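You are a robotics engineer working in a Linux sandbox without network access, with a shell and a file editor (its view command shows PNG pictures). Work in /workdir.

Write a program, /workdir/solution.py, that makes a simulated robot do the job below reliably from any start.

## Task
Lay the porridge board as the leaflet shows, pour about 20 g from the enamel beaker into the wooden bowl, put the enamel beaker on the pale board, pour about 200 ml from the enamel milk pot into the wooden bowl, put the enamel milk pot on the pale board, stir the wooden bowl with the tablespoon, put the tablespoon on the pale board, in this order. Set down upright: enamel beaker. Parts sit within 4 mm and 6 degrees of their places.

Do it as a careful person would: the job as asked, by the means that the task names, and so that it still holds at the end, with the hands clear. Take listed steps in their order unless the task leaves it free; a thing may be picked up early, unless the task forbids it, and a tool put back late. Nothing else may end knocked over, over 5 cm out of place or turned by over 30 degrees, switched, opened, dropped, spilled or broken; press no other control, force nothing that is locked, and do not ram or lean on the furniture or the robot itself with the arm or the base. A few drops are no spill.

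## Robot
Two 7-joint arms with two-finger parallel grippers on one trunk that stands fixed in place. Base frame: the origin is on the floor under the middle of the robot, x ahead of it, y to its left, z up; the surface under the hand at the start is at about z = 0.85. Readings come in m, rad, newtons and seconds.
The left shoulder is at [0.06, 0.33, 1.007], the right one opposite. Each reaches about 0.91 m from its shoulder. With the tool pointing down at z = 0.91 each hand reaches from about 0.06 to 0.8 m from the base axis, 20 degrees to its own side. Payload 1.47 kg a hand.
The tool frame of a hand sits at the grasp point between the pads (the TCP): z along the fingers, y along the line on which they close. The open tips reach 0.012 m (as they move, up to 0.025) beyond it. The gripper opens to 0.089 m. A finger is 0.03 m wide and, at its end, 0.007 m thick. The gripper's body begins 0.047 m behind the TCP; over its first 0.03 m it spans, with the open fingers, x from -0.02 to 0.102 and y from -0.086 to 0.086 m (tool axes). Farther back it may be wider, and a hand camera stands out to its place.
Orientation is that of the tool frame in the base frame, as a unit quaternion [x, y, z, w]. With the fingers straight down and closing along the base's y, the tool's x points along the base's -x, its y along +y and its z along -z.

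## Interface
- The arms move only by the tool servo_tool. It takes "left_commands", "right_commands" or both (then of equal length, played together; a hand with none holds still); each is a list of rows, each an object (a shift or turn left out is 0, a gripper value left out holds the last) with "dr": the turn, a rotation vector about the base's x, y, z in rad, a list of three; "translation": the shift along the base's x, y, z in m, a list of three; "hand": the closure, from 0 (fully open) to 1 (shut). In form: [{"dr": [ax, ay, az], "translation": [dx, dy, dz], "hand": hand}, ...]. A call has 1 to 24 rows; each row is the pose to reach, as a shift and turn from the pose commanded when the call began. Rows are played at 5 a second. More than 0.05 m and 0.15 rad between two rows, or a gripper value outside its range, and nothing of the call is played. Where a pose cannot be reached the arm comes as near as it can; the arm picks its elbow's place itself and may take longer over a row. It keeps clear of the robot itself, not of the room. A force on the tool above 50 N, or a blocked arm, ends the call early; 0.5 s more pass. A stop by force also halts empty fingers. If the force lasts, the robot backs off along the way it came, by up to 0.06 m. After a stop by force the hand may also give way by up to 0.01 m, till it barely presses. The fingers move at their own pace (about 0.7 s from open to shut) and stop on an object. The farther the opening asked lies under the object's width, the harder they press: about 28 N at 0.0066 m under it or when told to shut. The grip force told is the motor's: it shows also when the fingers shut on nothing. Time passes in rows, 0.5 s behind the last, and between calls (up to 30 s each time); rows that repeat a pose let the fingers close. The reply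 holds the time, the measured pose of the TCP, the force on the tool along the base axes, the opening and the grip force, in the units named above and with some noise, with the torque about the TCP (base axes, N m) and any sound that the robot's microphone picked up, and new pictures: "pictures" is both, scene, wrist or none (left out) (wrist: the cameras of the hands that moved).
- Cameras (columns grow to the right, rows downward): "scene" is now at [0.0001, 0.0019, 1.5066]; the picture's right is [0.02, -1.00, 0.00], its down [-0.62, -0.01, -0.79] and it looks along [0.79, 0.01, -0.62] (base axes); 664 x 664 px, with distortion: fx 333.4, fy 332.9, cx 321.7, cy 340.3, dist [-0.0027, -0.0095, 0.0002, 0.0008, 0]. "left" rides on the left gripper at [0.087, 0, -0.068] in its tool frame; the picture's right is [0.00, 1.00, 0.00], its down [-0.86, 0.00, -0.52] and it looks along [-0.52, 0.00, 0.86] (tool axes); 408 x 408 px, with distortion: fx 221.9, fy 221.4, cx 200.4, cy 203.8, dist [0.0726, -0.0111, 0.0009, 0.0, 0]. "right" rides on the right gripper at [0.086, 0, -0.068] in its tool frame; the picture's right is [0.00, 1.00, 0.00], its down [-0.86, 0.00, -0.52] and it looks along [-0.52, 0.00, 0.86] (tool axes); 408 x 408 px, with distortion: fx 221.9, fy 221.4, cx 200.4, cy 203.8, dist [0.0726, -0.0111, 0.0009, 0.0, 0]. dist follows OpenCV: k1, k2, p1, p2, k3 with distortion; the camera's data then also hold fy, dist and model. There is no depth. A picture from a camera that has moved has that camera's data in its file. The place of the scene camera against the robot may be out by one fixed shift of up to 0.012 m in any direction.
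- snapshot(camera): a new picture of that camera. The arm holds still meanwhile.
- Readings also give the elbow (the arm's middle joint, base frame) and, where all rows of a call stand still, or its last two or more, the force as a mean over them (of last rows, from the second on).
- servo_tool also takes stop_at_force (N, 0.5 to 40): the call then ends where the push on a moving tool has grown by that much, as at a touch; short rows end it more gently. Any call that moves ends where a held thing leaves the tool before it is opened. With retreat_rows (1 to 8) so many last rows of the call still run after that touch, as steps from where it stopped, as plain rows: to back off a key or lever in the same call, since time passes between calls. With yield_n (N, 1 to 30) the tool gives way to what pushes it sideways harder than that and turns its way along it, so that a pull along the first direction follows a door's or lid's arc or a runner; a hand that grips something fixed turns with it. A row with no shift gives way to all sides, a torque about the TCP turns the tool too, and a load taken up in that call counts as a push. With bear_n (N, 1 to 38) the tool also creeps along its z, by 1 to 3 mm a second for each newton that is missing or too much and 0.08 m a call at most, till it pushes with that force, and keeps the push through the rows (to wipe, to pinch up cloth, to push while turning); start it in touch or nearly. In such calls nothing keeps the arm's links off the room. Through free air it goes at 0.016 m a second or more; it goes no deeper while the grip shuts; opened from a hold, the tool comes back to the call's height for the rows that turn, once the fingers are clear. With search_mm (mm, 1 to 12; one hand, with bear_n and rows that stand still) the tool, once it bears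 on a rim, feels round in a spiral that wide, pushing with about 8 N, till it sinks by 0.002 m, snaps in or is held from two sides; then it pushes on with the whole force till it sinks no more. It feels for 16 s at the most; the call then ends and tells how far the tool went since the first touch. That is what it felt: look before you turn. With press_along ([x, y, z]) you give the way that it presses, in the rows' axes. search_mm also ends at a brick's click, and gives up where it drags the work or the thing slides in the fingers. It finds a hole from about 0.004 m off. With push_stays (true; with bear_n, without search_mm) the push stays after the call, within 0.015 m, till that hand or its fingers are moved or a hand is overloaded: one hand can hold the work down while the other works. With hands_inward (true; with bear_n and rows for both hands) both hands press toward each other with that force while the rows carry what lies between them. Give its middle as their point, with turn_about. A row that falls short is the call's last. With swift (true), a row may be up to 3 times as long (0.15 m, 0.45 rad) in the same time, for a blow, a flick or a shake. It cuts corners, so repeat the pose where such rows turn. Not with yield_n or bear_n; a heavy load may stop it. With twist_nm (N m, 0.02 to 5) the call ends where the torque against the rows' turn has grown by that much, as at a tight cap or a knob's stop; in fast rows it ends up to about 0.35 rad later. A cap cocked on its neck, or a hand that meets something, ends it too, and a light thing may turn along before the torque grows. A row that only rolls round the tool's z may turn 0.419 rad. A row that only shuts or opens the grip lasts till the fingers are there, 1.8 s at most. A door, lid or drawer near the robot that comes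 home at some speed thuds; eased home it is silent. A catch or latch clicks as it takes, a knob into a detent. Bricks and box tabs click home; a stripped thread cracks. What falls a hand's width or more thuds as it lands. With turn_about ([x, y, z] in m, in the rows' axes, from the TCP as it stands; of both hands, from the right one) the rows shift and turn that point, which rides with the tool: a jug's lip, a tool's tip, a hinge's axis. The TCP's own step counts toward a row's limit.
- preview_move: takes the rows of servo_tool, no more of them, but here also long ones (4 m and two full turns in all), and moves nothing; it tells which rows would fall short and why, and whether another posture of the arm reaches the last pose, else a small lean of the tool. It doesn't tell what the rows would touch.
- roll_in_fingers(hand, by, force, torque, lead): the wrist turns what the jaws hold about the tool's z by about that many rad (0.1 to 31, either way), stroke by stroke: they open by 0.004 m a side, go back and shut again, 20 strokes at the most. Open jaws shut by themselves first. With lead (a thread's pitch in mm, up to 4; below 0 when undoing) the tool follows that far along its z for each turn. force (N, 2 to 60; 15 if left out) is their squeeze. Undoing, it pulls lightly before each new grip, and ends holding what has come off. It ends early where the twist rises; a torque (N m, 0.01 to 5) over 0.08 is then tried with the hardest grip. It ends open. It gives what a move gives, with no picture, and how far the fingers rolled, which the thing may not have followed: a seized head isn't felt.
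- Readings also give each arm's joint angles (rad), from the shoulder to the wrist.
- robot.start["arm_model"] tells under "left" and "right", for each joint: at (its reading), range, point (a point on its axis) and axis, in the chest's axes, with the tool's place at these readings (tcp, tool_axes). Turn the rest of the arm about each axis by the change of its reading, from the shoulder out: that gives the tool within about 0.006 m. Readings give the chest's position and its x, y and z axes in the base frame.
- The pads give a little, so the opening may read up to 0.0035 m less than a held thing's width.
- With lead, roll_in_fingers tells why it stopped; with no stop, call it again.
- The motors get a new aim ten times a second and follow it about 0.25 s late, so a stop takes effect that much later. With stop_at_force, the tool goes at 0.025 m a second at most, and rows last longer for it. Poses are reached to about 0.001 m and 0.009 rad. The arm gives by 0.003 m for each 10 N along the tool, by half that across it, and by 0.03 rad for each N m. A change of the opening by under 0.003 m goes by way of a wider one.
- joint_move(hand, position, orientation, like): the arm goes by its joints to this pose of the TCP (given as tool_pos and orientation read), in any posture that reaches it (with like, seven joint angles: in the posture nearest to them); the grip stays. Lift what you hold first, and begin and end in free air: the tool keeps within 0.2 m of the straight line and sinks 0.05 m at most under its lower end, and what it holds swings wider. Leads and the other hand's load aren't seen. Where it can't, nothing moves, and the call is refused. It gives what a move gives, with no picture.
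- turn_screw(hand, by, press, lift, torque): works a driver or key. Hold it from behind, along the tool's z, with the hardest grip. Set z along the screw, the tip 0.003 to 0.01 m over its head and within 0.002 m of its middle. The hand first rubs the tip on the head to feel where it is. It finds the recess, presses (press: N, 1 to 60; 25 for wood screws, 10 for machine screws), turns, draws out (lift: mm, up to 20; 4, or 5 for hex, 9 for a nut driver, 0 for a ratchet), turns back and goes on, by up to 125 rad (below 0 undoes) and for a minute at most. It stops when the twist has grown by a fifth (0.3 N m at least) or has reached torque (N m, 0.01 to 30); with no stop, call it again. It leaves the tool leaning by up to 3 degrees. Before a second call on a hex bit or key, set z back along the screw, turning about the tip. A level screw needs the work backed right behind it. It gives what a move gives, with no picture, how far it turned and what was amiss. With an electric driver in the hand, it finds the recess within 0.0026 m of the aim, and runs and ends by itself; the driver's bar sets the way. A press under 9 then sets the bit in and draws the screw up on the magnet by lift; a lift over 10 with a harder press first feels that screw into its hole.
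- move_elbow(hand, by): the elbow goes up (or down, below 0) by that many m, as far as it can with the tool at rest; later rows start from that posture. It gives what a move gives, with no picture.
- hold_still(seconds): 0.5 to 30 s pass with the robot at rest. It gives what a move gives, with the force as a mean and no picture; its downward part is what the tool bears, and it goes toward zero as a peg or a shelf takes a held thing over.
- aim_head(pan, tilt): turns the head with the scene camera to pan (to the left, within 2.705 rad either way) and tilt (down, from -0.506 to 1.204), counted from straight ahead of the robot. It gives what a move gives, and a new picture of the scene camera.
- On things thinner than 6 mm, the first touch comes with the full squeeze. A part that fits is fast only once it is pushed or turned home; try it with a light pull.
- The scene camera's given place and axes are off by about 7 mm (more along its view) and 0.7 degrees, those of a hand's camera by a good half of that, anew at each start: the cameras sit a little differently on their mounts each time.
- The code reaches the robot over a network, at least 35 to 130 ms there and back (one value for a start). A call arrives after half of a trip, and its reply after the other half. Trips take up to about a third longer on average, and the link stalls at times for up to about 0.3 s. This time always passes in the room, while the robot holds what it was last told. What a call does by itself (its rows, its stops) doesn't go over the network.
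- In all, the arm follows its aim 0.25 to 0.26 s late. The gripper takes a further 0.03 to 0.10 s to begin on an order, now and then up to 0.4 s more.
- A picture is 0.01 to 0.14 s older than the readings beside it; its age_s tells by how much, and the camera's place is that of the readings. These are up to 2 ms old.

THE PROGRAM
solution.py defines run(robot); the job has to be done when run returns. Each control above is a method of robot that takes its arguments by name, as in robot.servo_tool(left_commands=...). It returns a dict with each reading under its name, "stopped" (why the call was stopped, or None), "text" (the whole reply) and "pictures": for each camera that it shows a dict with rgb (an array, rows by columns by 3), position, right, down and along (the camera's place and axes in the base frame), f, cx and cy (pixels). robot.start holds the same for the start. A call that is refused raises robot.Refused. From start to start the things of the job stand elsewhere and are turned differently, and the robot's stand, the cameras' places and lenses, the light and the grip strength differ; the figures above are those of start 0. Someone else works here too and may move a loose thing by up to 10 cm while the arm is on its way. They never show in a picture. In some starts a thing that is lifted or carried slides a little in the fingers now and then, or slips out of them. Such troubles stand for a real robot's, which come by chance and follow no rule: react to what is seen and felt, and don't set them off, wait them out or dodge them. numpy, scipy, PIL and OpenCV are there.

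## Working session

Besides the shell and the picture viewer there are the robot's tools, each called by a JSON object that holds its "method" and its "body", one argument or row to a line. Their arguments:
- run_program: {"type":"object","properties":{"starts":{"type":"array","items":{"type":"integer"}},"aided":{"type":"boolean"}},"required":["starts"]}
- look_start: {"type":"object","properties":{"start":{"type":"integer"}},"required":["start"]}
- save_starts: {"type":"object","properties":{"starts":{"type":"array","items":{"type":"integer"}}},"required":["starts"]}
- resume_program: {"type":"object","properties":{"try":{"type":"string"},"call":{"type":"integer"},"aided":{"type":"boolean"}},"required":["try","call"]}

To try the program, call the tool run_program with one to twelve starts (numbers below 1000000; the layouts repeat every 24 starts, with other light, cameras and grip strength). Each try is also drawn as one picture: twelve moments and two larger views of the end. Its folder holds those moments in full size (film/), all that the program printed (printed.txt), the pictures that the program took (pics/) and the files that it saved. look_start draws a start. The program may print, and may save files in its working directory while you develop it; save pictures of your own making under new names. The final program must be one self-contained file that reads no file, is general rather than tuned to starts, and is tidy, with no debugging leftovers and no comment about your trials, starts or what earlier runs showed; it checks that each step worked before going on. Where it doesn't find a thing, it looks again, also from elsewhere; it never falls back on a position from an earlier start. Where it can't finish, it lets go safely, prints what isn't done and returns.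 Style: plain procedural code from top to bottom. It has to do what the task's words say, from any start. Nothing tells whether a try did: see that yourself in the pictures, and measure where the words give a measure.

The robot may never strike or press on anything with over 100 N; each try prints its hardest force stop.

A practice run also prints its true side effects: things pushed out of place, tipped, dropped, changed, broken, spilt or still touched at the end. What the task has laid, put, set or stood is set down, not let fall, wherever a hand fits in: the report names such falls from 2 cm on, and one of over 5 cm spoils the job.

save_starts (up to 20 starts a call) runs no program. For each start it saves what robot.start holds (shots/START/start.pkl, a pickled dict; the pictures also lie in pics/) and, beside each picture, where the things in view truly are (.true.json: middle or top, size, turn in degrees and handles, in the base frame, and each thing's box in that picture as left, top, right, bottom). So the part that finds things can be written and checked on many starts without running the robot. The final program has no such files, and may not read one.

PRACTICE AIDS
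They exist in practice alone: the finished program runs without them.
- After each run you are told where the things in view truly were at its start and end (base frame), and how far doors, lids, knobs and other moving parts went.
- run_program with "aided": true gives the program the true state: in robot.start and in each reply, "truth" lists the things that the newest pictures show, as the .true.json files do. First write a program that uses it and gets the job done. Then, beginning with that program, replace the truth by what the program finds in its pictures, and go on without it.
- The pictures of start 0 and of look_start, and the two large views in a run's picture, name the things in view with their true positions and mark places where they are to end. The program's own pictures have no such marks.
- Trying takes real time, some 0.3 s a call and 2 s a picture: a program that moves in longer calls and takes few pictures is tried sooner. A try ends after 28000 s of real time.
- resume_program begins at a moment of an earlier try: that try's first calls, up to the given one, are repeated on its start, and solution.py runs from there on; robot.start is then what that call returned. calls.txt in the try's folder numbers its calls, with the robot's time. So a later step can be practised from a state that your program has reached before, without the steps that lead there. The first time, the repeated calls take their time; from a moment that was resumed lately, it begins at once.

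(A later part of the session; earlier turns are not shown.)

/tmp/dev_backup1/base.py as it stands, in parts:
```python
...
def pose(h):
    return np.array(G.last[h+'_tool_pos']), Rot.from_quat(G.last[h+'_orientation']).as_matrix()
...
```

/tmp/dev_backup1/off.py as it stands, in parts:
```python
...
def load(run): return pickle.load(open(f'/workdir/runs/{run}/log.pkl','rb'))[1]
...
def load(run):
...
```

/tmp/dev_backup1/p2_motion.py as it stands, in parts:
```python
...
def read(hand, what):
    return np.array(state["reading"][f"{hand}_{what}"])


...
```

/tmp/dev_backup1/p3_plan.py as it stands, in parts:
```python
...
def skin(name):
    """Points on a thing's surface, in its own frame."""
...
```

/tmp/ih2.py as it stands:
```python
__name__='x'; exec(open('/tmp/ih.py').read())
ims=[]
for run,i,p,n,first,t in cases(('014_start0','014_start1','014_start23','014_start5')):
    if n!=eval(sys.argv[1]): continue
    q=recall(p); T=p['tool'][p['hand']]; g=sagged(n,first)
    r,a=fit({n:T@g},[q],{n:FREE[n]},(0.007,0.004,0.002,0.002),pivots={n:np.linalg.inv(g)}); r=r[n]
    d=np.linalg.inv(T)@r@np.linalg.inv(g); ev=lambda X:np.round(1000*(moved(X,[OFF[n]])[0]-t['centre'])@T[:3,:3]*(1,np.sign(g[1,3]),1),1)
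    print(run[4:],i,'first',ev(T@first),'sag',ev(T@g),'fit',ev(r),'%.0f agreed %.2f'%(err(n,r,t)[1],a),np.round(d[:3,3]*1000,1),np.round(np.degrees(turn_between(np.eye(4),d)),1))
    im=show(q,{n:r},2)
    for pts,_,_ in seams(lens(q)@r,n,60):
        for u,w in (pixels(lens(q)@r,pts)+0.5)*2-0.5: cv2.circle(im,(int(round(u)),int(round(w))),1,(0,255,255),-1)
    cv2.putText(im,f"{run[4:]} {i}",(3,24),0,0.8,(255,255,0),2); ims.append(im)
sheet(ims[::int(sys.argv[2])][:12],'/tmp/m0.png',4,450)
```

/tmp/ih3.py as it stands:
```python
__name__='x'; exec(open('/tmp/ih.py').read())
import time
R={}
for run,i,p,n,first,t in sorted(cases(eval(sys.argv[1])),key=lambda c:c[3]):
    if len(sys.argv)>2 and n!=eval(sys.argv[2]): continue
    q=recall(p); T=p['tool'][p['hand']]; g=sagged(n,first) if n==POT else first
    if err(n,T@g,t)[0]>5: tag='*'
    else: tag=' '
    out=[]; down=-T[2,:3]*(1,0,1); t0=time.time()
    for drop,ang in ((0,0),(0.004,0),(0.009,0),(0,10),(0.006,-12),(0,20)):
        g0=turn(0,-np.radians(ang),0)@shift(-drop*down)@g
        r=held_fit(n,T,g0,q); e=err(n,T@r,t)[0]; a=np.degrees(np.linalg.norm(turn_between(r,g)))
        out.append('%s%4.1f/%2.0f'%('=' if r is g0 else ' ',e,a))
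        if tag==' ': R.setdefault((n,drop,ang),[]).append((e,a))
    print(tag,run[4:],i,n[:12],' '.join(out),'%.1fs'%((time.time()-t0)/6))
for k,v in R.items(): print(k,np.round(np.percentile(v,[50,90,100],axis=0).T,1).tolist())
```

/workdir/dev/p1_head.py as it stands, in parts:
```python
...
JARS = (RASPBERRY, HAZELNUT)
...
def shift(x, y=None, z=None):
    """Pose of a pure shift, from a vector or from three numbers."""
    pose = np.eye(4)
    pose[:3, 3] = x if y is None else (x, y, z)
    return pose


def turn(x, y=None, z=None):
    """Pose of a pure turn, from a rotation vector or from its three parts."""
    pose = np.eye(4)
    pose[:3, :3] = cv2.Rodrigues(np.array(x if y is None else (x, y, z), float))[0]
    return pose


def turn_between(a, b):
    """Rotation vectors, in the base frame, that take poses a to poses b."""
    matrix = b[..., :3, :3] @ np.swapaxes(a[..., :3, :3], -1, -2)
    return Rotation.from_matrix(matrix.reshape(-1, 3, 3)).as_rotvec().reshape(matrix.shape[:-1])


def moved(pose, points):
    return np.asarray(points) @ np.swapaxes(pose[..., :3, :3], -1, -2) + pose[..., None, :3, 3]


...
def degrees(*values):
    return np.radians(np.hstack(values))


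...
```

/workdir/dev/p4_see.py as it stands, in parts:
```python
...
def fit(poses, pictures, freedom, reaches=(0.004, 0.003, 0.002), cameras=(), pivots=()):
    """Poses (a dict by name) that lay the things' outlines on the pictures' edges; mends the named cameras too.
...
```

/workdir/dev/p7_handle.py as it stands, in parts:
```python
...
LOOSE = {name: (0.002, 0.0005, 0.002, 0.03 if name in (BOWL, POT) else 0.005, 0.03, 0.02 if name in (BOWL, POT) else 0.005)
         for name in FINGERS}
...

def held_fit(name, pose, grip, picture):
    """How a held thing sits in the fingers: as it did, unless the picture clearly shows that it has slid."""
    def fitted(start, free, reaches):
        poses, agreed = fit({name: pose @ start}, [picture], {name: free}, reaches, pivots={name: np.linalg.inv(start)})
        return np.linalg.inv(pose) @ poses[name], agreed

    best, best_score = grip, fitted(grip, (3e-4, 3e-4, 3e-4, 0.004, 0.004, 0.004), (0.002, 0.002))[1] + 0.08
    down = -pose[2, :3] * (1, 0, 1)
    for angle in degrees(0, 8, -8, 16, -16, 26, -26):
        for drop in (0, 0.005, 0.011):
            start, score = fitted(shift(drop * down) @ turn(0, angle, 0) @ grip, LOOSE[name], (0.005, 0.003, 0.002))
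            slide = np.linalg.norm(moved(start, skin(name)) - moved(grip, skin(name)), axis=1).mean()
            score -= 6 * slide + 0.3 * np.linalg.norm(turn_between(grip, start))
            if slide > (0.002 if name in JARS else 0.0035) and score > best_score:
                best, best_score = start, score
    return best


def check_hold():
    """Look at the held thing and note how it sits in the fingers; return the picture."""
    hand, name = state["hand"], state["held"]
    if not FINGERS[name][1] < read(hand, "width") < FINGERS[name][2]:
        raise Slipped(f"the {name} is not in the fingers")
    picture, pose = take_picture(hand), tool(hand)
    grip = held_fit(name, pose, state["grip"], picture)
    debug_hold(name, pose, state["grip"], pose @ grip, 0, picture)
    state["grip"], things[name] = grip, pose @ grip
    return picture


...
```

```bash
cd /workdir; python3 - <<'E'
import re
s=open('dev/p7_handle.py').read()
a=s.index('def held_fit'); b=s.index('def check_hold')
new='''def held_fit(name, pose, grip, picture):
    """How a held thing sits in the fingers: as it did, unless the picture clearly shows that it has slid."""
    down, best, best_score = -pose[2, :3] * (1, 0, 1), grip, 0.3
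    for angle in degrees(0, 8, -8, 16, -16, 26, -26):
        for drop in (0, 0.005, 0.011):
            start = shift(drop * down) @ turn(0, angle, 0) @ grip
            poses, score = fit({name: pose @ start}, [picture], {name: LOOSE[name]}, (0.005, 0.003, 0.002),
                               pivots={name: np.linalg.inv(start)})
            fitted = np.linalg.inv(pose) @ poses[name]
            slide = np.linalg.norm(moved(fitted, skin(name)) - moved(grip, skin(name)), axis=1).mean()
            debug_fit(angle, drop, score, slide, fitted)
            if slide < (0.002 if name in JARS else 0.004):
                fitted, score = grip, score + 0.05
            else:
                score -= 6 * slide + 0.3 * np.linalg.norm(turn_between(grip, fitted))
            if score > best_score:
                best, best_score = fitted, score
    return best


'''
open('dev/p7_handle.py','w').write(s[:a]+new+s[b:])
open('dev/dbg.py','a').write('\ndef debug_fit(*a): pass\n')
E
export OMP_NUM_THREADS=1 OPENBLAS_NUM_THREADS=1
(timeout 560 python3 /tmp/ih3.py "('014_start0','014_start1')" > /tmp/a.txt 2>&1 & timeout 560 python3 /tmp/ih3.py "('014_start23','014_start5')" > /tmp/b.txt 2>&1; wait); cat /tmp/a.txt /tmp/b.txt
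```

```text
  start0 66 enamel beake = 0.9/ 0 = 4.7/ 0   2.6/ 0   2.9/ 1   6.3/11   3.2/ 6 0.3s
  start0 68 enamel beake = 0.9/ 0 = 4.6/ 0   8.5/ 8 = 4.8/10   4.0/12   5.8/12 0.3s
  start0 70 enamel beake = 1.4/ 0 = 5.2/ 0   3.3/ 0   3.6/ 1   2.5/ 5   4.5/ 2 0.3s
  start1 64 enamel beake = 2.1/ 0 = 4.9/ 0   3.6/ 0   3.8/ 1   2.0/ 3   4.7/ 2 0.3s
  start1 66 enamel beake = 2.8/ 0   2.1/ 0   2.1/ 0 = 6.8/10   5.2/12   6.0/11 0.3s
  start1 68 enamel beake = 2.9/ 0 = 5.5/ 0   4.1/ 0   4.4/ 1   2.3/ 3   5.3/ 2 0.3s
  start0 75 enamel milk  = 3.1/ 0   3.1/ 1   3.3/ 1  12.1/ 9   2.9/ 1   3.0/ 1 0.2s
  start0 77 enamel milk  = 3.0/ 0 = 3.0/ 0   7.8/ 7 = 7.2/10   2.8/ 2   2.7/ 2 0.3s
  start0 79 enamel milk    8.7/ 9 = 7.5/ 0   2.7/ 6   3.7/ 6   3.6/ 6   3.7/ 6 0.2s
  start1 73 enamel milk  = 3.9/ 0   3.4/ 1   3.5/ 2   2.9/ 2   7.9/ 3 =17.1/20 0.3s
  start1 75 enamel milk  = 2.6/ 0   3.3/ 1 =10.5/ 0   2.4/ 2 =10.4/12  14.8/12 0.3s
  start1 77 enamel milk    4.5/ 1   4.7/ 2   2.8/ 2   4.8/ 1   4.6/ 3  18.3/19 0.3s
  start1 82 enamel milk    5.6/ 1   2.8/ 1   2.9/ 1   2.0/ 0   8.0/ 4 =17.6/20 0.3s
  start1 84 enamel milk  = 3.7/ 0 = 3.3/ 0 = 3.0/ 0   4.1/ 2   1.3/ 2   9.3/12 0.3s
  start1 86 enamel milk  = 1.4/ 0 = 4.9/ 0   3.1/ 1   3.0/ 1   3.1/ 2   3.5/ 4 0.3s
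  start0 58 hazelnut jar = 0.8/ 0   1.0/ 1   1.0/ 1 = 3.1/10   0.9/ 2 = 6.0/20 0.3s
  start0 60 hazelnut jar   2.0/ 1   2.0/ 1   2.1/ 1   5.0/10   2.7/ 4 = 6.2/20 0.3s
* start1 32 hazelnut jar = 5.9/ 0 = 3.2/ 0 = 5.0/ 0 = 5.2/10 = 5.6/12  14.4/20 0.3s
* start1 34 hazelnut jar = 5.4/ 0   2.0/16   4.5/ 9   2.0/18   4.4/ 6   2.9/20 0.3s
* start1 40 hazelnut jar   1.0/22   1.1/21   1.1/21 = 9.0/10   1.0/21  16.0/21 0.3s
* start1 42 hazelnut jar   1.5/22   1.5/22   1.5/21 = 9.2/10   1.5/22  16.0/21 0.3s
* start1 48 hazelnut jar   1.4/22   1.5/22   1.4/23   1.5/22   1.4/23 =13.8/20 0.3s
* start1 50 hazelnut jar   1.0/22   1.0/22   1.1/23  13.3/ 9   1.0/23 =14.2/20 0.3s
* start1 56 hazelnut jar   1.2/22   1.2/22   5.4/ 8   1.3/21   1.2/21  15.3/20 0.3s
* start1 58 hazelnut jar   0.9/21   0.8/21   1.2/20   1.1/21   0.8/21 =13.9/20 0.4s
  start0 50 raspberry ja = 0.4/ 0   0.8/ 0   0.7/ 1 = 3.5/10   1.5/ 5   4.3/20 0.3s
  start0 52 raspberry ja = 0.7/ 0   1.9/ 5   5.9/10   4.5/19   2.1/ 5   4.7/20 0.3s
  start1 24 raspberry ja = 1.5/ 0   2.0/ 1   2.0/ 1   3.5/12   2.1/ 0 = 7.5/20 0.3s
  start1 26 raspberry ja   1.3/ 2   0.8/ 1   4.2/17   4.0/18   1.9/ 4   4.6/20 0.3s
  start0 84 tablespoon  11.8/ 8  10.2/ 9  11.0/ 8 = 7.6/10  15.4/12   6.2/20 0.3s
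  start0 86 tablespoon  10.2/ 0   7.8/ 1   8.9/ 9   2.2/ 3  12.0/11   6.8/ 4 0.3s
  start1 91 tablespoon = 1.1/ 0 = 4.5/ 0   8.2/ 5 =10.7/10 =18.8/12 =21.4/20 0.3s
  start1 97 tablespoon = 1.2/ 0   6.6/ 0 =10.0/ 0   2.3/ 2 =19.3/12 =20.8/20 0.4s
  start1 103 tablespoon = 0.3/ 0 = 4.2/ 0   3.3/ 1 =10.6/10 =18.6/12 =21.2/20 0.3s
  start1 105 tablespoon = 1.0/ 0 = 3.9/ 0 = 8.9/ 0  24.9/18 =14.6/12 =21.8/20 0.3s
  start1 107 tablespoon = 0.9/ 0 = 3.9/ 0   3.0/ 0 =11.3/10   7.2/12 =22.0/20 0.4s
  start0 18 wooden bowl = 2.8/ 0 = 2.3/ 0   2.8/ 2  14.6/10  11.3/19  14.9/11 0.2s
* start0 20 wooden bowl =16.0/ 0 =19.6/ 0 =24.1/ 0   4.6/ 2 =25.7/12 =24.4/20 0.2s
  start0 26 wooden bowl  16.2/16  16.8/16   6.4/16  17.0/17   8.7/19  19.0/20 0.2s
  start0 28 wooden bowl  16.4/16   6.7/16   6.7/16  16.1/11   5.2/13  17.0/12 0.2s
  start0 34 wooden bowl = 1.4/ 0 = 2.6/ 0   2.2/ 2 = 8.7/10   7.2/12  14.2/20 0.2s
  start0 36 wooden bowl = 1.6/ 0 = 2.8/ 0   2.2/ 0 = 8.8/10   7.0/12  14.8/19 0.2s
  start0 42 wooden bowl = 3.3/ 0 = 1.6/ 0 = 5.6/ 0  14.5/17   8.1/13  18.0/18 0.2s
  start0 44 wooden bowl = 2.6/ 0 = 2.0/ 0 = 6.4/ 0  10.7/10   8.6/13  10.9/12 0.2s
  start1 16 wooden bowl = 3.0/ 0 = 0.9/ 0 = 5.5/ 0  12.3/11   5.9/12  13.7/12 0.2s
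  start1 18 wooden bowl = 3.7/ 0   1.9/ 0   1.5/ 1   4.4/ 5   6.8/11  14.5/19 0.2s
('enamel beaker', 0, 0) [[1.7, 2.9, 2.9], [0.0, 0.0, 0.0]]
('enamel beaker', 0.004, 0) [[4.8, 5.4, 5.5], [0.0, 0.1, 0.3]]
('enamel beaker', 0.009, 0) [[3.4, 6.3, 8.5], [0.4, 4.2, 8.1]]
('enamel beaker', 0, 10) [[4.1, 5.8, 6.8], [0.9, 10.0, 10.0]]
('enamel beaker', 0.006, -12) [[3.3, 5.8, 6.3], [8.0, 11.9, 12.0]]
('enamel beaker', 0, 20) [[5.0, 5.9, 6.0], [4.1, 11.5, 11.8]]
('enamel milk pot', 0, 0) [[3.7, 6.2, 8.7], [0.0, 2.8, 9.5]]
('enamel milk pot', 0.004, 0) [[3.3, 5.4, 7.5], [0.7, 1.5, 2.1]]
('enamel milk pot', 0.009, 0) [[3.1, 8.4, 10.5], [1.0, 6.0, 6.6]]
('enamel milk pot', 0, 10) [[3.7, 8.2, 12.1], [1.8, 9.3, 10.0]]
('enamel milk pot', 0.006, -12) [[3.6, 8.5, 10.4], [2.7, 6.8, 12.0]]
('enamel milk pot', 0, 20) [[9.3, 17.7, 18.3], [11.7, 20.0, 20.0]]
('hazelnut jar', 0, 0) [[1.4, 1.9, 2.0], [0.7, 1.2, 1.4]]
('hazelnut jar', 0.004, 0) [[1.5, 1.9, 2.0], [1.0, 1.3, 1.4]]
('hazelnut jar', 0.009, 0) [[1.6, 2.0, 2.1], [1.0, 1.3, 1.3]]
('hazelnut jar', 0, 10) [[4.0, 4.8, 5.0], [10.0, 10.1, 10.1]]
('hazelnut jar', 0.006, -12) [[1.8, 2.6, 2.7], [3.1, 3.7, 3.8]]
('hazelnut jar', 0, 20) [[6.1, 6.2, 6.2], [20.0, 20.0, 20.0]]
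('raspberry jar', 0, 0) [[1.0, 1.5, 1.5], [0.0, 1.1, 1.5]]
('raspberry jar', 0.004, 0) [[1.4, 1.9, 2.0], [0.8, 4.1, 5.4]]
('raspberry jar', 0.009, 0) [[3.1, 5.4, 5.9], [5.2, 15.2, 17.5]]
('raspberry jar', 0, 10) [[3.8, 4.3, 4.5], [15.1, 18.8, 19.1]]
('raspberry jar', 0.006, -12) [[2.0, 2.1, 2.1], [4.5, 5.2, 5.3]]
('raspberry jar', 0, 20) [[4.6, 6.6, 7.5], [20.0, 20.3, 20.4]]
('tablespoon', 0, 0) [[1.1, 10.9, 11.8], [0.0, 3.4, 8.0]]
('tablespoon', 0.004, 0) [[4.5, 8.7, 10.2], [0.0, 3.9, 8.7]]
('tablespoon', 0.009, 0) [[8.9, 10.4, 11.0], [0.7, 8.7, 9.2]]
('tablespoon', 0, 10) [[10.6, 16.8, 24.9], [10.0, 13.1, 17.8]]
('tablespoon', 0.006, -12) [[15.4, 19.0, 19.3], [12.0, 12.0, 12.1]]
('tablespoon', 0, 20) [[21.2, 21.9, 22.0], [20.0, 20.1, 20.2]]
('wooden bowl', 0, 0) [[3.0, 16.2, 16.4], [0.0, 15.6, 15.9]]
('wooden bowl', 0.004, 0) [[2.3, 8.7, 16.8], [0.0, 16.1, 16.2]]
('wooden bowl', 0.009, 0) [[5.5, 6.5, 6.7], [0.5, 15.9, 15.9]]
('wooden bowl', 0, 10) [[12.3, 16.3, 17.0], [10.3, 17.4, 17.4]]
('wooden bowl', 0.006, -12) [[7.2, 9.3, 11.3], [12.5, 18.6, 19.1]]
('wooden bowl', 0, 20) [[14.8, 18.2, 19.0], [17.9, 19.6, 19.8]]
  start23 46 enamel beake = 0.7/ 0   3.4/ 6   3.5/ 6 = 3.8/10   0.7/ 3 = 7.6/20 0.4s
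  start23 48 enamel beake = 0.2/ 0   1.6/ 5   1.6/ 5 = 4.1/10   1.5/ 3   3.2/12 0.4s
  start23 52 enamel beake = 0.5/ 0 = 4.3/ 0   2.4/ 2   2.4/ 2   2.1/ 3   2.2/ 4 0.3s
  start23 54 enamel beake = 0.3/ 0   1.8/ 2   1.8/ 2   1.3/ 5   0.8/ 4   1.3/ 5 0.3s
  start23 56 enamel beake = 0.6/ 0 = 4.4/ 0   2.5/ 2   2.5/ 2   2.9/ 4   3.0/ 5 0.3s
  start23 61 enamel milk  = 3.0/ 0 = 1.5/ 0 = 6.3/ 0   2.3/ 0   1.6/ 2 =17.6/20 0.3s
  start23 63 enamel milk  = 2.3/ 0   2.9/ 1   2.9/ 1   2.7/ 1   3.7/ 3   3.7/ 3 0.2s
  start23 67 enamel milk  = 3.3/ 0 = 2.2/ 0 = 6.5/ 0   1.5/ 1   5.7/ 3 =16.8/20 0.3s
  start23 69 enamel milk  = 4.9/ 0 = 4.5/ 0 = 4.1/ 0   4.1/ 2 =11.7/12 =17.0/20 0.3s
  start23 71 enamel milk  = 3.0/ 0 = 2.4/ 0 = 6.8/ 0   2.3/ 1   2.6/ 1   3.2/ 1 0.3s
  start23 32 hazelnut jar = 1.0/ 0   1.5/ 0   1.5/ 0 = 3.3/10   1.4/ 1 = 6.4/20 0.3s
  start23 38 hazelnut jar   1.5/ 0   1.6/ 0   1.5/ 0   4.5/11   1.5/ 0 = 5.4/20 0.3s
  start23 40 hazelnut jar   1.5/ 5   5.5/10   6.1/10   4.2/20   2.3/ 4   4.5/21 0.4s
  start23 24 raspberry ja = 0.9/ 0   1.3/ 0   1.5/ 0 = 3.8/10   1.7/ 3 = 6.9/20 0.3s
  start23 26 raspberry ja = 1.2/ 0   1.9/ 5   1.9/ 5   4.4/19   1.6/ 2   4.7/20 0.3s
  start23 77 tablespoon  11.4/ 0 = 4.7/ 0 = 9.7/ 0   3.4/10  15.3/11 =17.5/20 0.3s
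* start23 79 tablespoon  11.2/ 2   8.8/ 7 =14.9/ 0 =16.0/10  10.0/12 =23.6/20 0.3s
  start23 83 tablespoon  14.4/ 0 = 3.2/ 0 = 7.3/ 0  10.4/ 3   2.7/ 3  29.0/19 0.4s
  start23 85 tablespoon = 2.6/ 0   4.2/ 1 = 6.8/ 0   3.5/ 3   5.8/ 3  27.1/28 0.3s
  start23 87 tablespoon = 3.3/ 0 = 4.4/ 0   3.6/ 1 = 9.9/10   5.5/12 =18.9/20 0.3s
  start23 16 wooden bowl = 1.8/ 0 = 2.8/ 0 = 7.3/ 0 =10.0/10   5.7/12  18.1/21 0.2s
  start23 18 wooden bowl = 0.9/ 0 = 3.1/ 0   2.7/ 1  14.9/16   6.0/ 3 =17.7/20 0.2s
  start5 16 wooden bowl = 2.0/ 0 = 2.7/ 0   4.3/ 1  16.2/11   5.9/12  17.2/12 0.2s
  start5 18 wooden bowl   9.2/ 2  10.0/ 1   8.6/ 7  12.7/10   4.9/ 4  17.5/21 0.2s
  start5 24 wooden bowl   9.1/ 8  10.1/ 8   6.9/ 8  16.2/19   7.2/12  17.9/21 0.2s
  start5 26 wooden bowl   8.8/ 8   6.5/ 2 = 5.6/ 0  16.6/11   8.3/11  16.5/12 0.2s
  start5 32 wooden bowl   5.6/ 8   6.3/ 2   6.6/ 9  15.8/11   6.2/12 =17.1/20 0.3s
  start5 34 wooden bowl  13.0/16   6.6/ 2  13.8/16  15.6/17   6.5/12  13.2/12 0.2s
  start5 40 wooden bowl   7.9/ 2 = 1.2/ 0  14.8/17  16.4/11   7.5/12  17.5/19 0.2s
  start5 42 wooden bowl   9.4/ 1 = 0.8/ 0   1.3/ 1  17.3/18   8.7/12  17.3/21 0.2s
('enamel beaker', 0, 0) [[0.5, 0.6, 0.7], [0.0, 0.0, 0.0]]
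('enamel beaker', 0.004, 0) [[3.4, 4.4, 4.4], [1.9, 6.0, 6.4]]
('enamel beaker', 0.009, 0) [[2.4, 3.1, 3.5], [2.0, 5.9, 6.5]]
('enamel beaker', 0, 10) [[2.5, 4.0, 4.1], [5.0, 10.0, 10.0]]
('enamel beaker', 0.006, -12) [[1.5, 2.6, 2.9], [2.9, 4.1, 4.4]]
('enamel beaker', 0, 20) [[3.0, 5.9, 7.6], [5.0, 16.8, 20.0]]
('enamel milk pot', 0, 0) [[3.0, 4.2, 4.9], [0.0, 0.0, 0.0]]
('enamel milk pot', 0.004, 0) [[2.4, 3.9, 4.5], [0.0, 0.3, 0.6]]
('enamel milk pot', 0.009, 0) [[6.3, 6.7, 6.8], [0.0, 0.3, 0.6]]
('enamel milk pot', 0, 10) [[2.3, 3.5, 4.1], [0.7, 1.6, 2.1]]
('enamel milk pot', 0.006, -12) [[3.7, 9.3, 11.7], [2.6, 8.6, 12.0]]
('enamel milk pot', 0, 20) [[16.8, 17.4, 17.6], [20.0, 20.0, 20.0]]
('hazelnut jar', 0, 0) [[1.5, 1.5, 1.5], [0.2, 4.4, 5.4]]
('hazelnut jar', 0.004, 0) [[1.6, 4.7, 5.5], [0.3, 7.7, 9.6]]
('hazelnut jar', 0.009, 0) [[1.5, 5.2, 6.1], [0.2, 8.0, 9.9]]
('hazelnut jar', 0, 10) [[4.2, 4.4, 4.5], [10.7, 17.9, 19.7]]
('hazelnut jar', 0.006, -12) [[1.5, 2.1, 2.3], [0.5, 3.6, 4.4]]
('hazelnut jar', 0, 20) [[5.4, 6.2, 6.4], [20.0, 20.7, 20.9]]
('raspberry jar', 0, 0) [[1.0, 1.2, 1.2], [0.0, 0.0, 0.0]]
('raspberry jar', 0.004, 0) [[1.6, 1.9, 1.9], [2.8, 4.8, 5.3]]
('raspberry jar', 0.009, 0) [[1.7, 1.8, 1.9], [2.8, 4.8, 5.4]]
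('raspberry jar', 0, 10) [[4.1, 4.4, 4.4], [14.5, 18.0, 18.9]]
('raspberry jar', 0.006, -12) [[1.7, 1.7, 1.7], [2.4, 2.6, 2.7]]
('raspberry jar', 0, 20) [[5.8, 6.6, 6.9], [20.0, 20.0, 20.0]]
('tablespoon', 0, 0) [[7.3, 13.5, 14.4], [0.1, 0.2, 0.2]]
('tablespoon', 0.004, 0) [[4.3, 4.6, 4.7], [0.0, 0.9, 1.3]]
('tablespoon', 0.009, 0) [[7.1, 9.0, 9.7], [0.0, 0.5, 0.7]]
('tablespoon', 0, 10) [[6.7, 10.3, 10.4], [6.5, 10.0, 10.0]]
('tablespoon', 0.006, -12) [[5.6, 12.5, 15.3], [7.0, 11.2, 11.5]]
('tablespoon', 0, 20) [[23.0, 28.5, 29.0], [20.0, 25.9, 28.4]]
('wooden bowl', 0, 0) [[8.3, 9.8, 13.0], [2.0, 9.1, 16.2]]
('wooden bowl', 0.004, 0) [[4.7, 10.0, 10.1], [0.7, 2.7, 8.0]]
('wooden bowl', 0.009, 0) [[6.8, 13.9, 14.8], [4.1, 16.1, 17.2]]
('wooden bowl', 0, 10) [[16.0, 16.7, 17.3], [10.9, 17.7, 18.9]]
('wooden bowl', 0.006, -12) [[6.4, 8.4, 8.7], [11.8, 12.0, 12.0]]
('wooden bowl', 0, 20) [[17.4, 17.9, 18.1], [20.0, 21.1, 21.1]]
```

View /workdir/runs/014_start23/film.png

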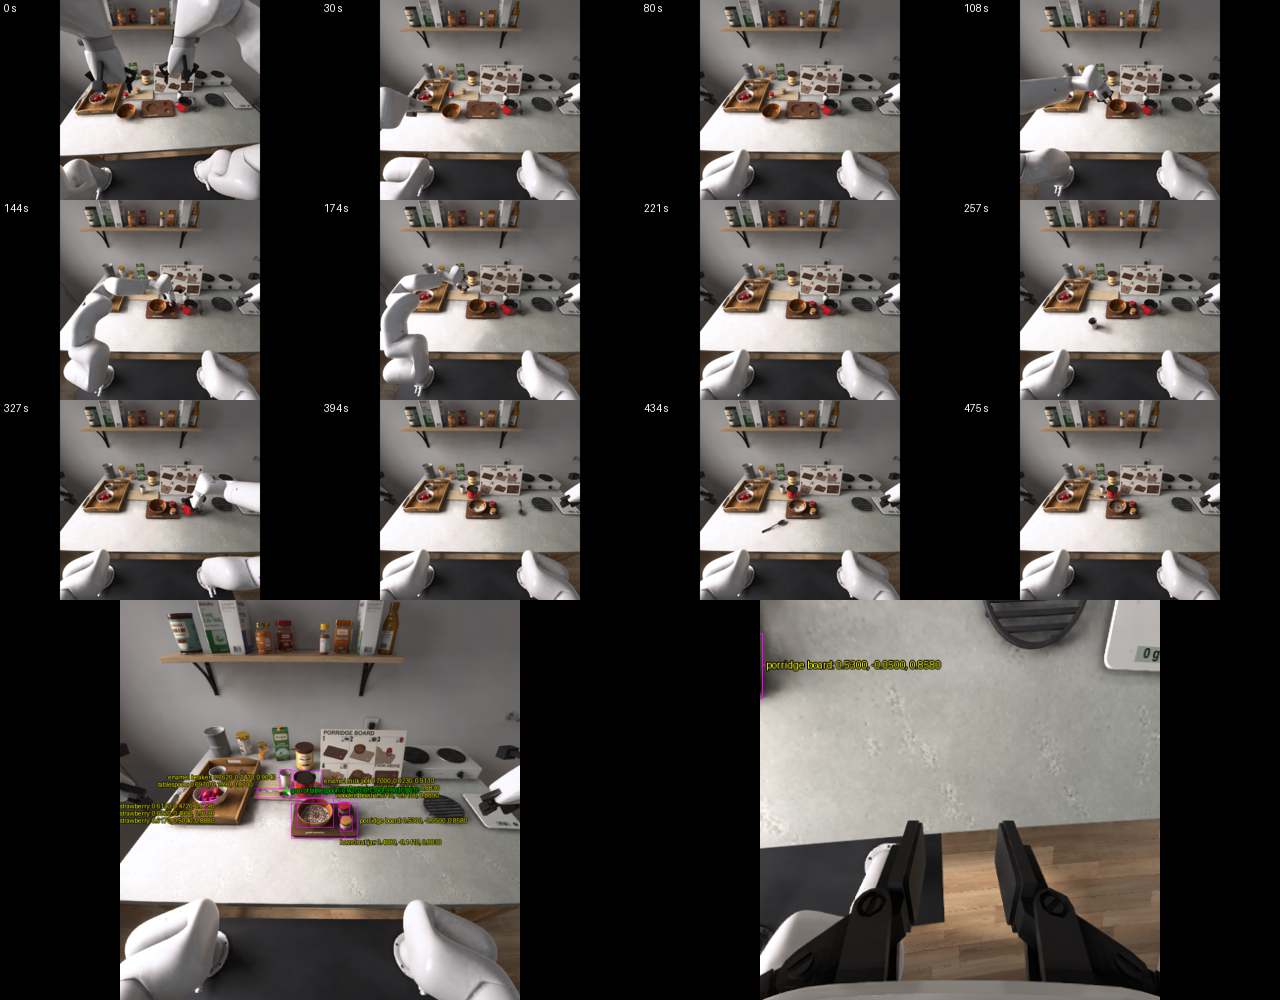

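```bash
cd /workdir; python3 - <<'E'
import json,glob,pickle
names=set()
for f in glob.glob('shots/*/pics/*.true.json'):
    d=json.load(open(f)); d=d if isinstance(d,list) else d['things']
    for t in d: names.add(t['name'])
print(names)
names=set()
for r in ('014_start23','013_start1'):
    P=pickle.load(open(f'runs/{r}/log.pkl','rb'))[1]
    for p in P:
        for t in p['truth'] or (): names.add(t['name'])
print(names)
E
tail -30 runs/014_start23/printed.txt; ls runs/014_start23
```

```text
{'tablespoon', 'pale board', 'raspberry jar', 'wooden bowl', 'trivet', 'enamel milk pot', 'kitchen scale', 'hazelnut jar', 'kitchen scale tare button', 'porridge board', 'enamel beaker'}
{'porridge leaflet', 'long life milk carton', 'cereal tin lid', 'cereal bowl', 'enamel milk pot', 'kitchen scale', 'hazelnut jar', 'pale board', 'enamel beaker', 'trivet', 'left hot plate heat dial', 'porridge board', 'wooden bowl', 'lid', 'strawberry', 'tablespoon', 'raspberry jar', 'teaspoon', 'cereal tin', 'wooden tray'}
[255 439|1141]    rated tablespoon 0.9 [0.3602 0.1687 0.858 ] -59 0
[255 439|1142] chose left tablespoon cost 2.79 room 0.010 arm 0.186 margin 0.24 jerk 0.16 reach 0.598 of 49
[257 441|1146]    picture 82 left 257 grasp
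[257 441|1146]    rated tablespoon 0.89 [0.3598 0.1645 0.858 ] -60 0
[261 447|1156] grasped tablespoon 0.0159 [ 0.0003  0.0007 -0.0016] | err mm [-1.2 -5.5  0.5] yaw -60/-60 tilt 0.0/0
[263 448|1159]    picture 83 left 263 check_hold
[263 448|1159] hold tablespoon score 0.64 width 0.0159 moved mm [-0.6 -0.8 -5.2] deg [4.7 3.6 0.1] | err mm [-0.8 -3.5 -7.3] yaw -59/-58 tilt 6.3/1
[264 448|1162]    picture 84 scene 264 keep_track
[264 448|1162]    there? pale board scene 0.71 0.54
[264 448|1162]    there? wooden bowl scene 0.65 1.00
[264 448|1162]    there? enamel milk pot scene 0.75 0.94
[264 448|1162]    there? enamel beaker scene 0.57 1.00
[264 448|1162] chose left tablespoon cost 2.00 room 0.010 arm 0.209 margin 0.33 jerk 0.15 reach 0.600 of 31
[267 455|1182]    picture 85 left 267 check_hold
[267 455|1182] hold tablespoon score 0.49 width 0.0159 moved mm [ 0.3 -0.7  3. ] deg [-1.8  1.1  0.2] | err mm [ 0.2  2.1 -3.3] yaw -120/-119 tilt 50.0/46
[268 456|1198] STEP put the tablespoon on the pale board
[269 456|1201]    picture 86 scene 269 keep_track
[269 456|1201]    there? wooden bowl scene 0.58 0.87
[269 456|1202] chose left tablespoon cost 3.34 room 0.019 arm 0.139 margin 0.84 jerk 0.23 reach 0.637 of 5
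[271 460|1211]    picture 87 left 271 check_hold
[271 460|1211] hold tablespoon score 0.63 width 0.0159 moved mm [0.5 2.1 6.4] deg [-4.8  3.3  2. ] | err mm [-1.3  1.1  2.6] yaw -105/-107 tilt 5.7/3
[274 464|1220]    stopped: servo_tool stopped in row 7 (left hand): the force on the tool changed by as much as was asked; the commanded pose now lies on the row's line, as far along as the tool got
[274 464|1220] move ended left stopped in row 7 (left hand): the force on the tool changed by as much as was asked; the commanded pose now lies on the row's line, as far along as the tool got 0.025526269924457324 [-0.302  0.829  0.583  1.192 -0.195  1.23  -1.723]
[274 464|1220] lowered tablespoon 0.0006 [ 0.0014 -0.0006] True
[276 468|1226] chose left None cost 0.25 room 0.072 arm 0.196 margin 1.02 jerk 0.17 reach 0.422 of 32
[278 471|1233]    picture 88 left 278 look
[278 471|1233]    rated tablespoon 0.88 [0.6974 0.1985 0.869 ] -108 0
[278 471|1233] on pale? tablespoon [0.0576 0.0322 0.011 ] | err mm [ 0.4 -0.5  0.5] yaw -108/-108 tilt 0.0/0
[278 471|1233] chose left None cost 1.91 room 0.114 arm 0.239 margin 0.67 jerk 0.14 reach 0.437 of 36
wall 1239.250637769699 cpu 185.884822481
calls.txt
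film
film.png
log.pkl
pics
printed.txt
saves.pkl
solution.py
```

```bash
cd /workdir; python3 /tmp/ih2.py SPOON 1
```

```text
start0 84 first [ 0.9 -0.2  0.6] sag [ 0.9 -0.2  0.6] fit [-0.6 -0.6  1.6] 0 agreed 0.46 [-1.7  0.   0.3] [-0.1  0.9  0.6]
start0 86 first [ 1.2 -0.  -0.5] sag [ 1.2 -0.  -0.5] fit [-1.  -0.2 -0.4] 0 agreed 0.44 [-2.3 -0.2 -0.1] [ 0.1  0.3 -0.1]
start1 91 first [-0.5 -0.  -0.8] sag [-0.5 -0.  -0.8] fit [-0.7 -0.  -1.6] 1 agreed 0.34 [-0.8  0.1 -0.4] [-0.2  0.7  0.2]
start1 97 first [-0.  -0.2 -1.2] sag [-0.  -0.2 -1.2] fit [-1.6  0.5 -0.4] 0 agreed 0.39 [-0.9  0.2  0.3] [-0.3 -0.8  0.2]
start1 103 first [ 0.   0.2 -0.2] sag [ 0.   0.2 -0.2] fit [-1.2  0.5 -0.9] 1 agreed 0.41 [-1.6 -0.2 -0.4] [ 0.1  0.4 -0.1]
start1 105 first [-0.4 -0.8  0.3] sag [-0.4 -0.8  0.3] fit [-1.6 -0.3 -0.3] -0 agreed 0.47 [-1.9 -0.2 -0.1] [ 0.2  0.8 -0.2]
start1 107 first [-0.8 -0.4 -0.1] sag [-0.8 -0.4 -0.1] fit [-1.2 -0.  -0.1] 1 agreed 0.45 [-0.5 -0.3  0.1] [0.1 0.2 0.1]
start23 77 first [-0.4 -1.1 -0.6] sag [-0.4 -1.1 -0.6] fit [ 0.1 -1.   0.2] 0 agreed 0.35 [0.5 0.1 0.9] [ 0.  -0.1  0.1]
start23 79 first [-7.3 -0.2 -4.6] sag [-7.3 -0.2 -4.6] fit [-5.  -0.9 -4.9] -5 agreed 0.56 [ 2.3  0.3 -0.1] [-0.1 -0.3 -0.5]
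start23 83 first [1.4 1.5 2.6] sag [1.4 1.5 2.6] fit [-0.5  0.5  0.9] 0 agreed 0.34 [-2.8 -0.5 -0.5] [ 0.3  1.5 -0.5]
start23 85 first [2.1 0.6 1.5] sag [2.1 0.6 1.5] fit [0.1 0.5 2.9] 2 agreed 0.51 [-0.8 -0.1 -0.1] [ 0. -2.  0.]
start23 87 first [2.5 1.2 1.8] sag [2.5 1.2 1.8] fit [ 0.8  0.1 -0.3] 3 agreed 0.40 [-2.8 -0.4 -0.5] [ 0.3  2.  -0.7]
```

View /tmp/m0.png

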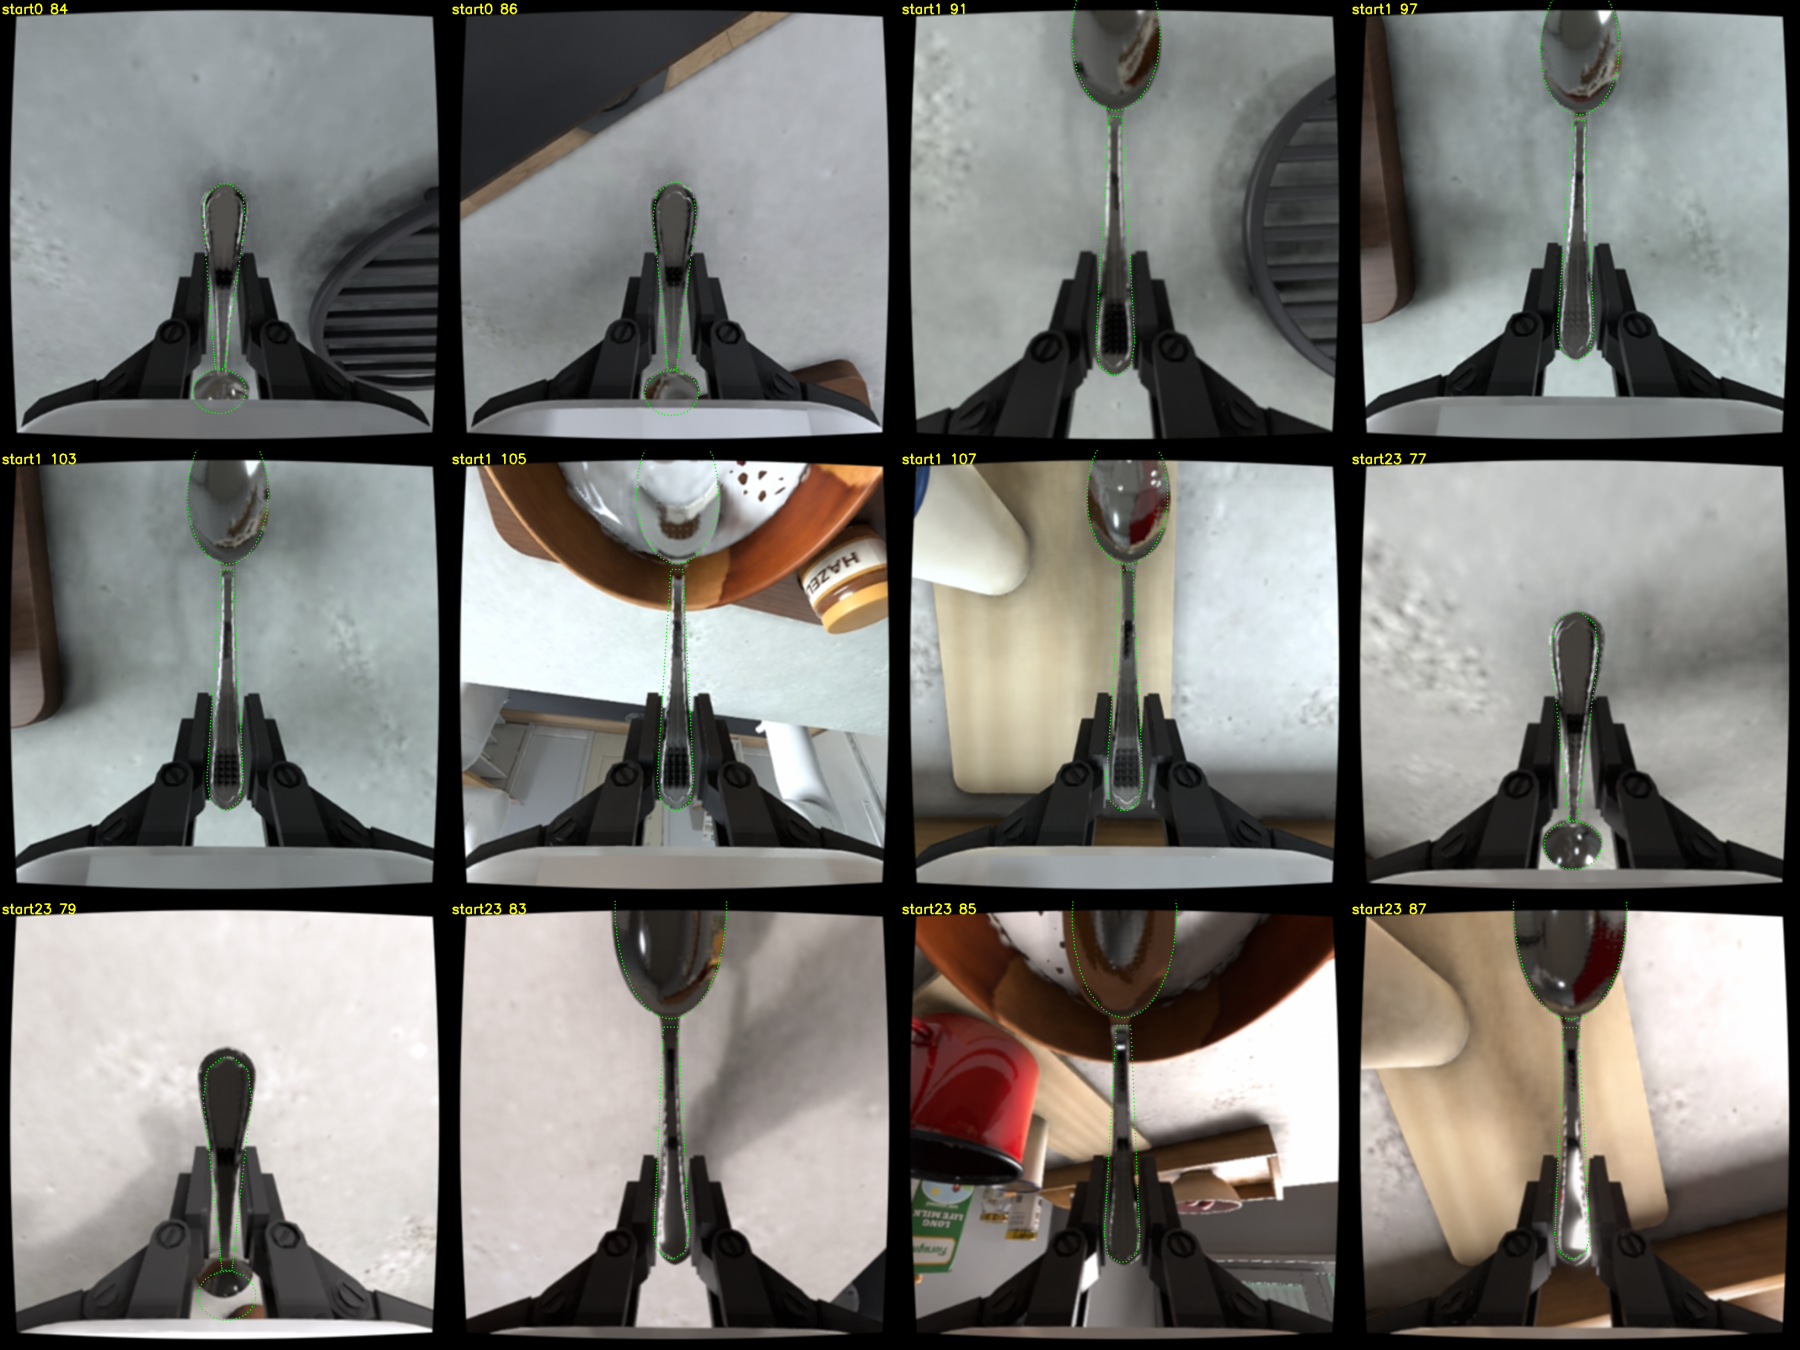

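```bash
cd /workdir; python3 - <<'E'
import json,glob,pickle
for k in range(24):
  seen={}
  for f in glob.glob(f'shots/{k}/pics/*.true.json'):
    d=json.load(open(f)); d=d if isinstance(d,list) else d['things']
    for t in d: seen[t['name']]=t
  print(k,{n:(seen[n].get('centre') or seen[n].get('top'),seen[n].get('size'),seen[n].get('yaw')) for n in ('kitchen scale','trivet','pale board') if n in seen})
E
```

```text
0 {'pale board': ([0.727, 0.239, 0.861], [0.32, 0.15], -87.0)}
1 {'pale board': ([0.72, 0.235, 0.861], [0.32, 0.15], -90.0)}
2 {'pale board': ([0.72, 0.185, 0.861], [0.32, 0.15], -90.0)}
3 {'pale board': ([0.715, 0.236, 0.861], [0.32, 0.15], -90.0)}
4 {'pale board': ([0.72, 0.285, 0.861], [0.32, 0.15], -90.0)}
5 {'pale board': ([0.724, 0.187, 0.861], [0.32, 0.15], -91.0)}
6 {'pale board': ([0.729, 0.24, 0.861], [0.32, 0.15], -92.0)}
7 {'pale board': ([0.738, 0.238, 0.861], [0.32, 0.15], -91.0)}
8 {'pale board': ([0.72, 0.235, 0.861], [0.32, 0.15], -90.0)}
9 {'pale board': ([0.727, 0.238, 0.861], [0.32, 0.15], -88.0)}
10 {'pale board': ([0.72, 0.285, 0.861], [0.32, 0.15], -90.0)}
11 {'pale board': ([0.72, 0.235, 0.861], [0.32, 0.15], -90.0)}
12 {'pale board': ([0.721, 0.243, 0.861], [0.32, 0.15], -88.0)}
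13 {'pale board': ([0.727, 0.243, 0.861], [0.32, 0.15], -88.0)}
14 {'pale board': ([0.724, 0.292, 0.861], [0.32, 0.15], -88.0)}
15 {'pale board': ([0.718, 0.295, 0.861], [0.32, 0.15], -91.0)}
16 {'kitchen scale': ([0.59, -0.65, 0.859], [0.17, 0.22, 0.018], -93.0), 'trivet': ([0.605, -0.425, 0.859], [0.18, 0.18, 0.018], -86.0)}
17 {'pale board': ([0.72, 0.235, 0.861], [0.32, 0.15], -90.0)}
18 {'pale board': ([0.72, 0.235, 0.861], [0.32, 0.15], -90.0)}
19 {'pale board': ([0.725, 0.244, 0.861], [0.32, 0.15], -91.0)}
20 {'pale board': ([0.72, 0.235, 0.861], [0.32, 0.15], -90.0)}
21 {'kitchen scale': ([0.59, -0.65, 0.859], [0.17, 0.22, 0.018], -93.0), 'trivet': ([0.605, -0.425, 0.859], [0.18, 0.18, 0.018], -86.0), 'pale board': ([0.72, 0.335, 0.861], [0.32, 0.15], -90.0)}
22 {'pale board': ([0.74, 0.193, 0.861], [0.32, 0.15], -90.0)}
23 {'pale board': ([0.727, 0.139, 0.861], [0.32, 0.15], -92.0)}
```

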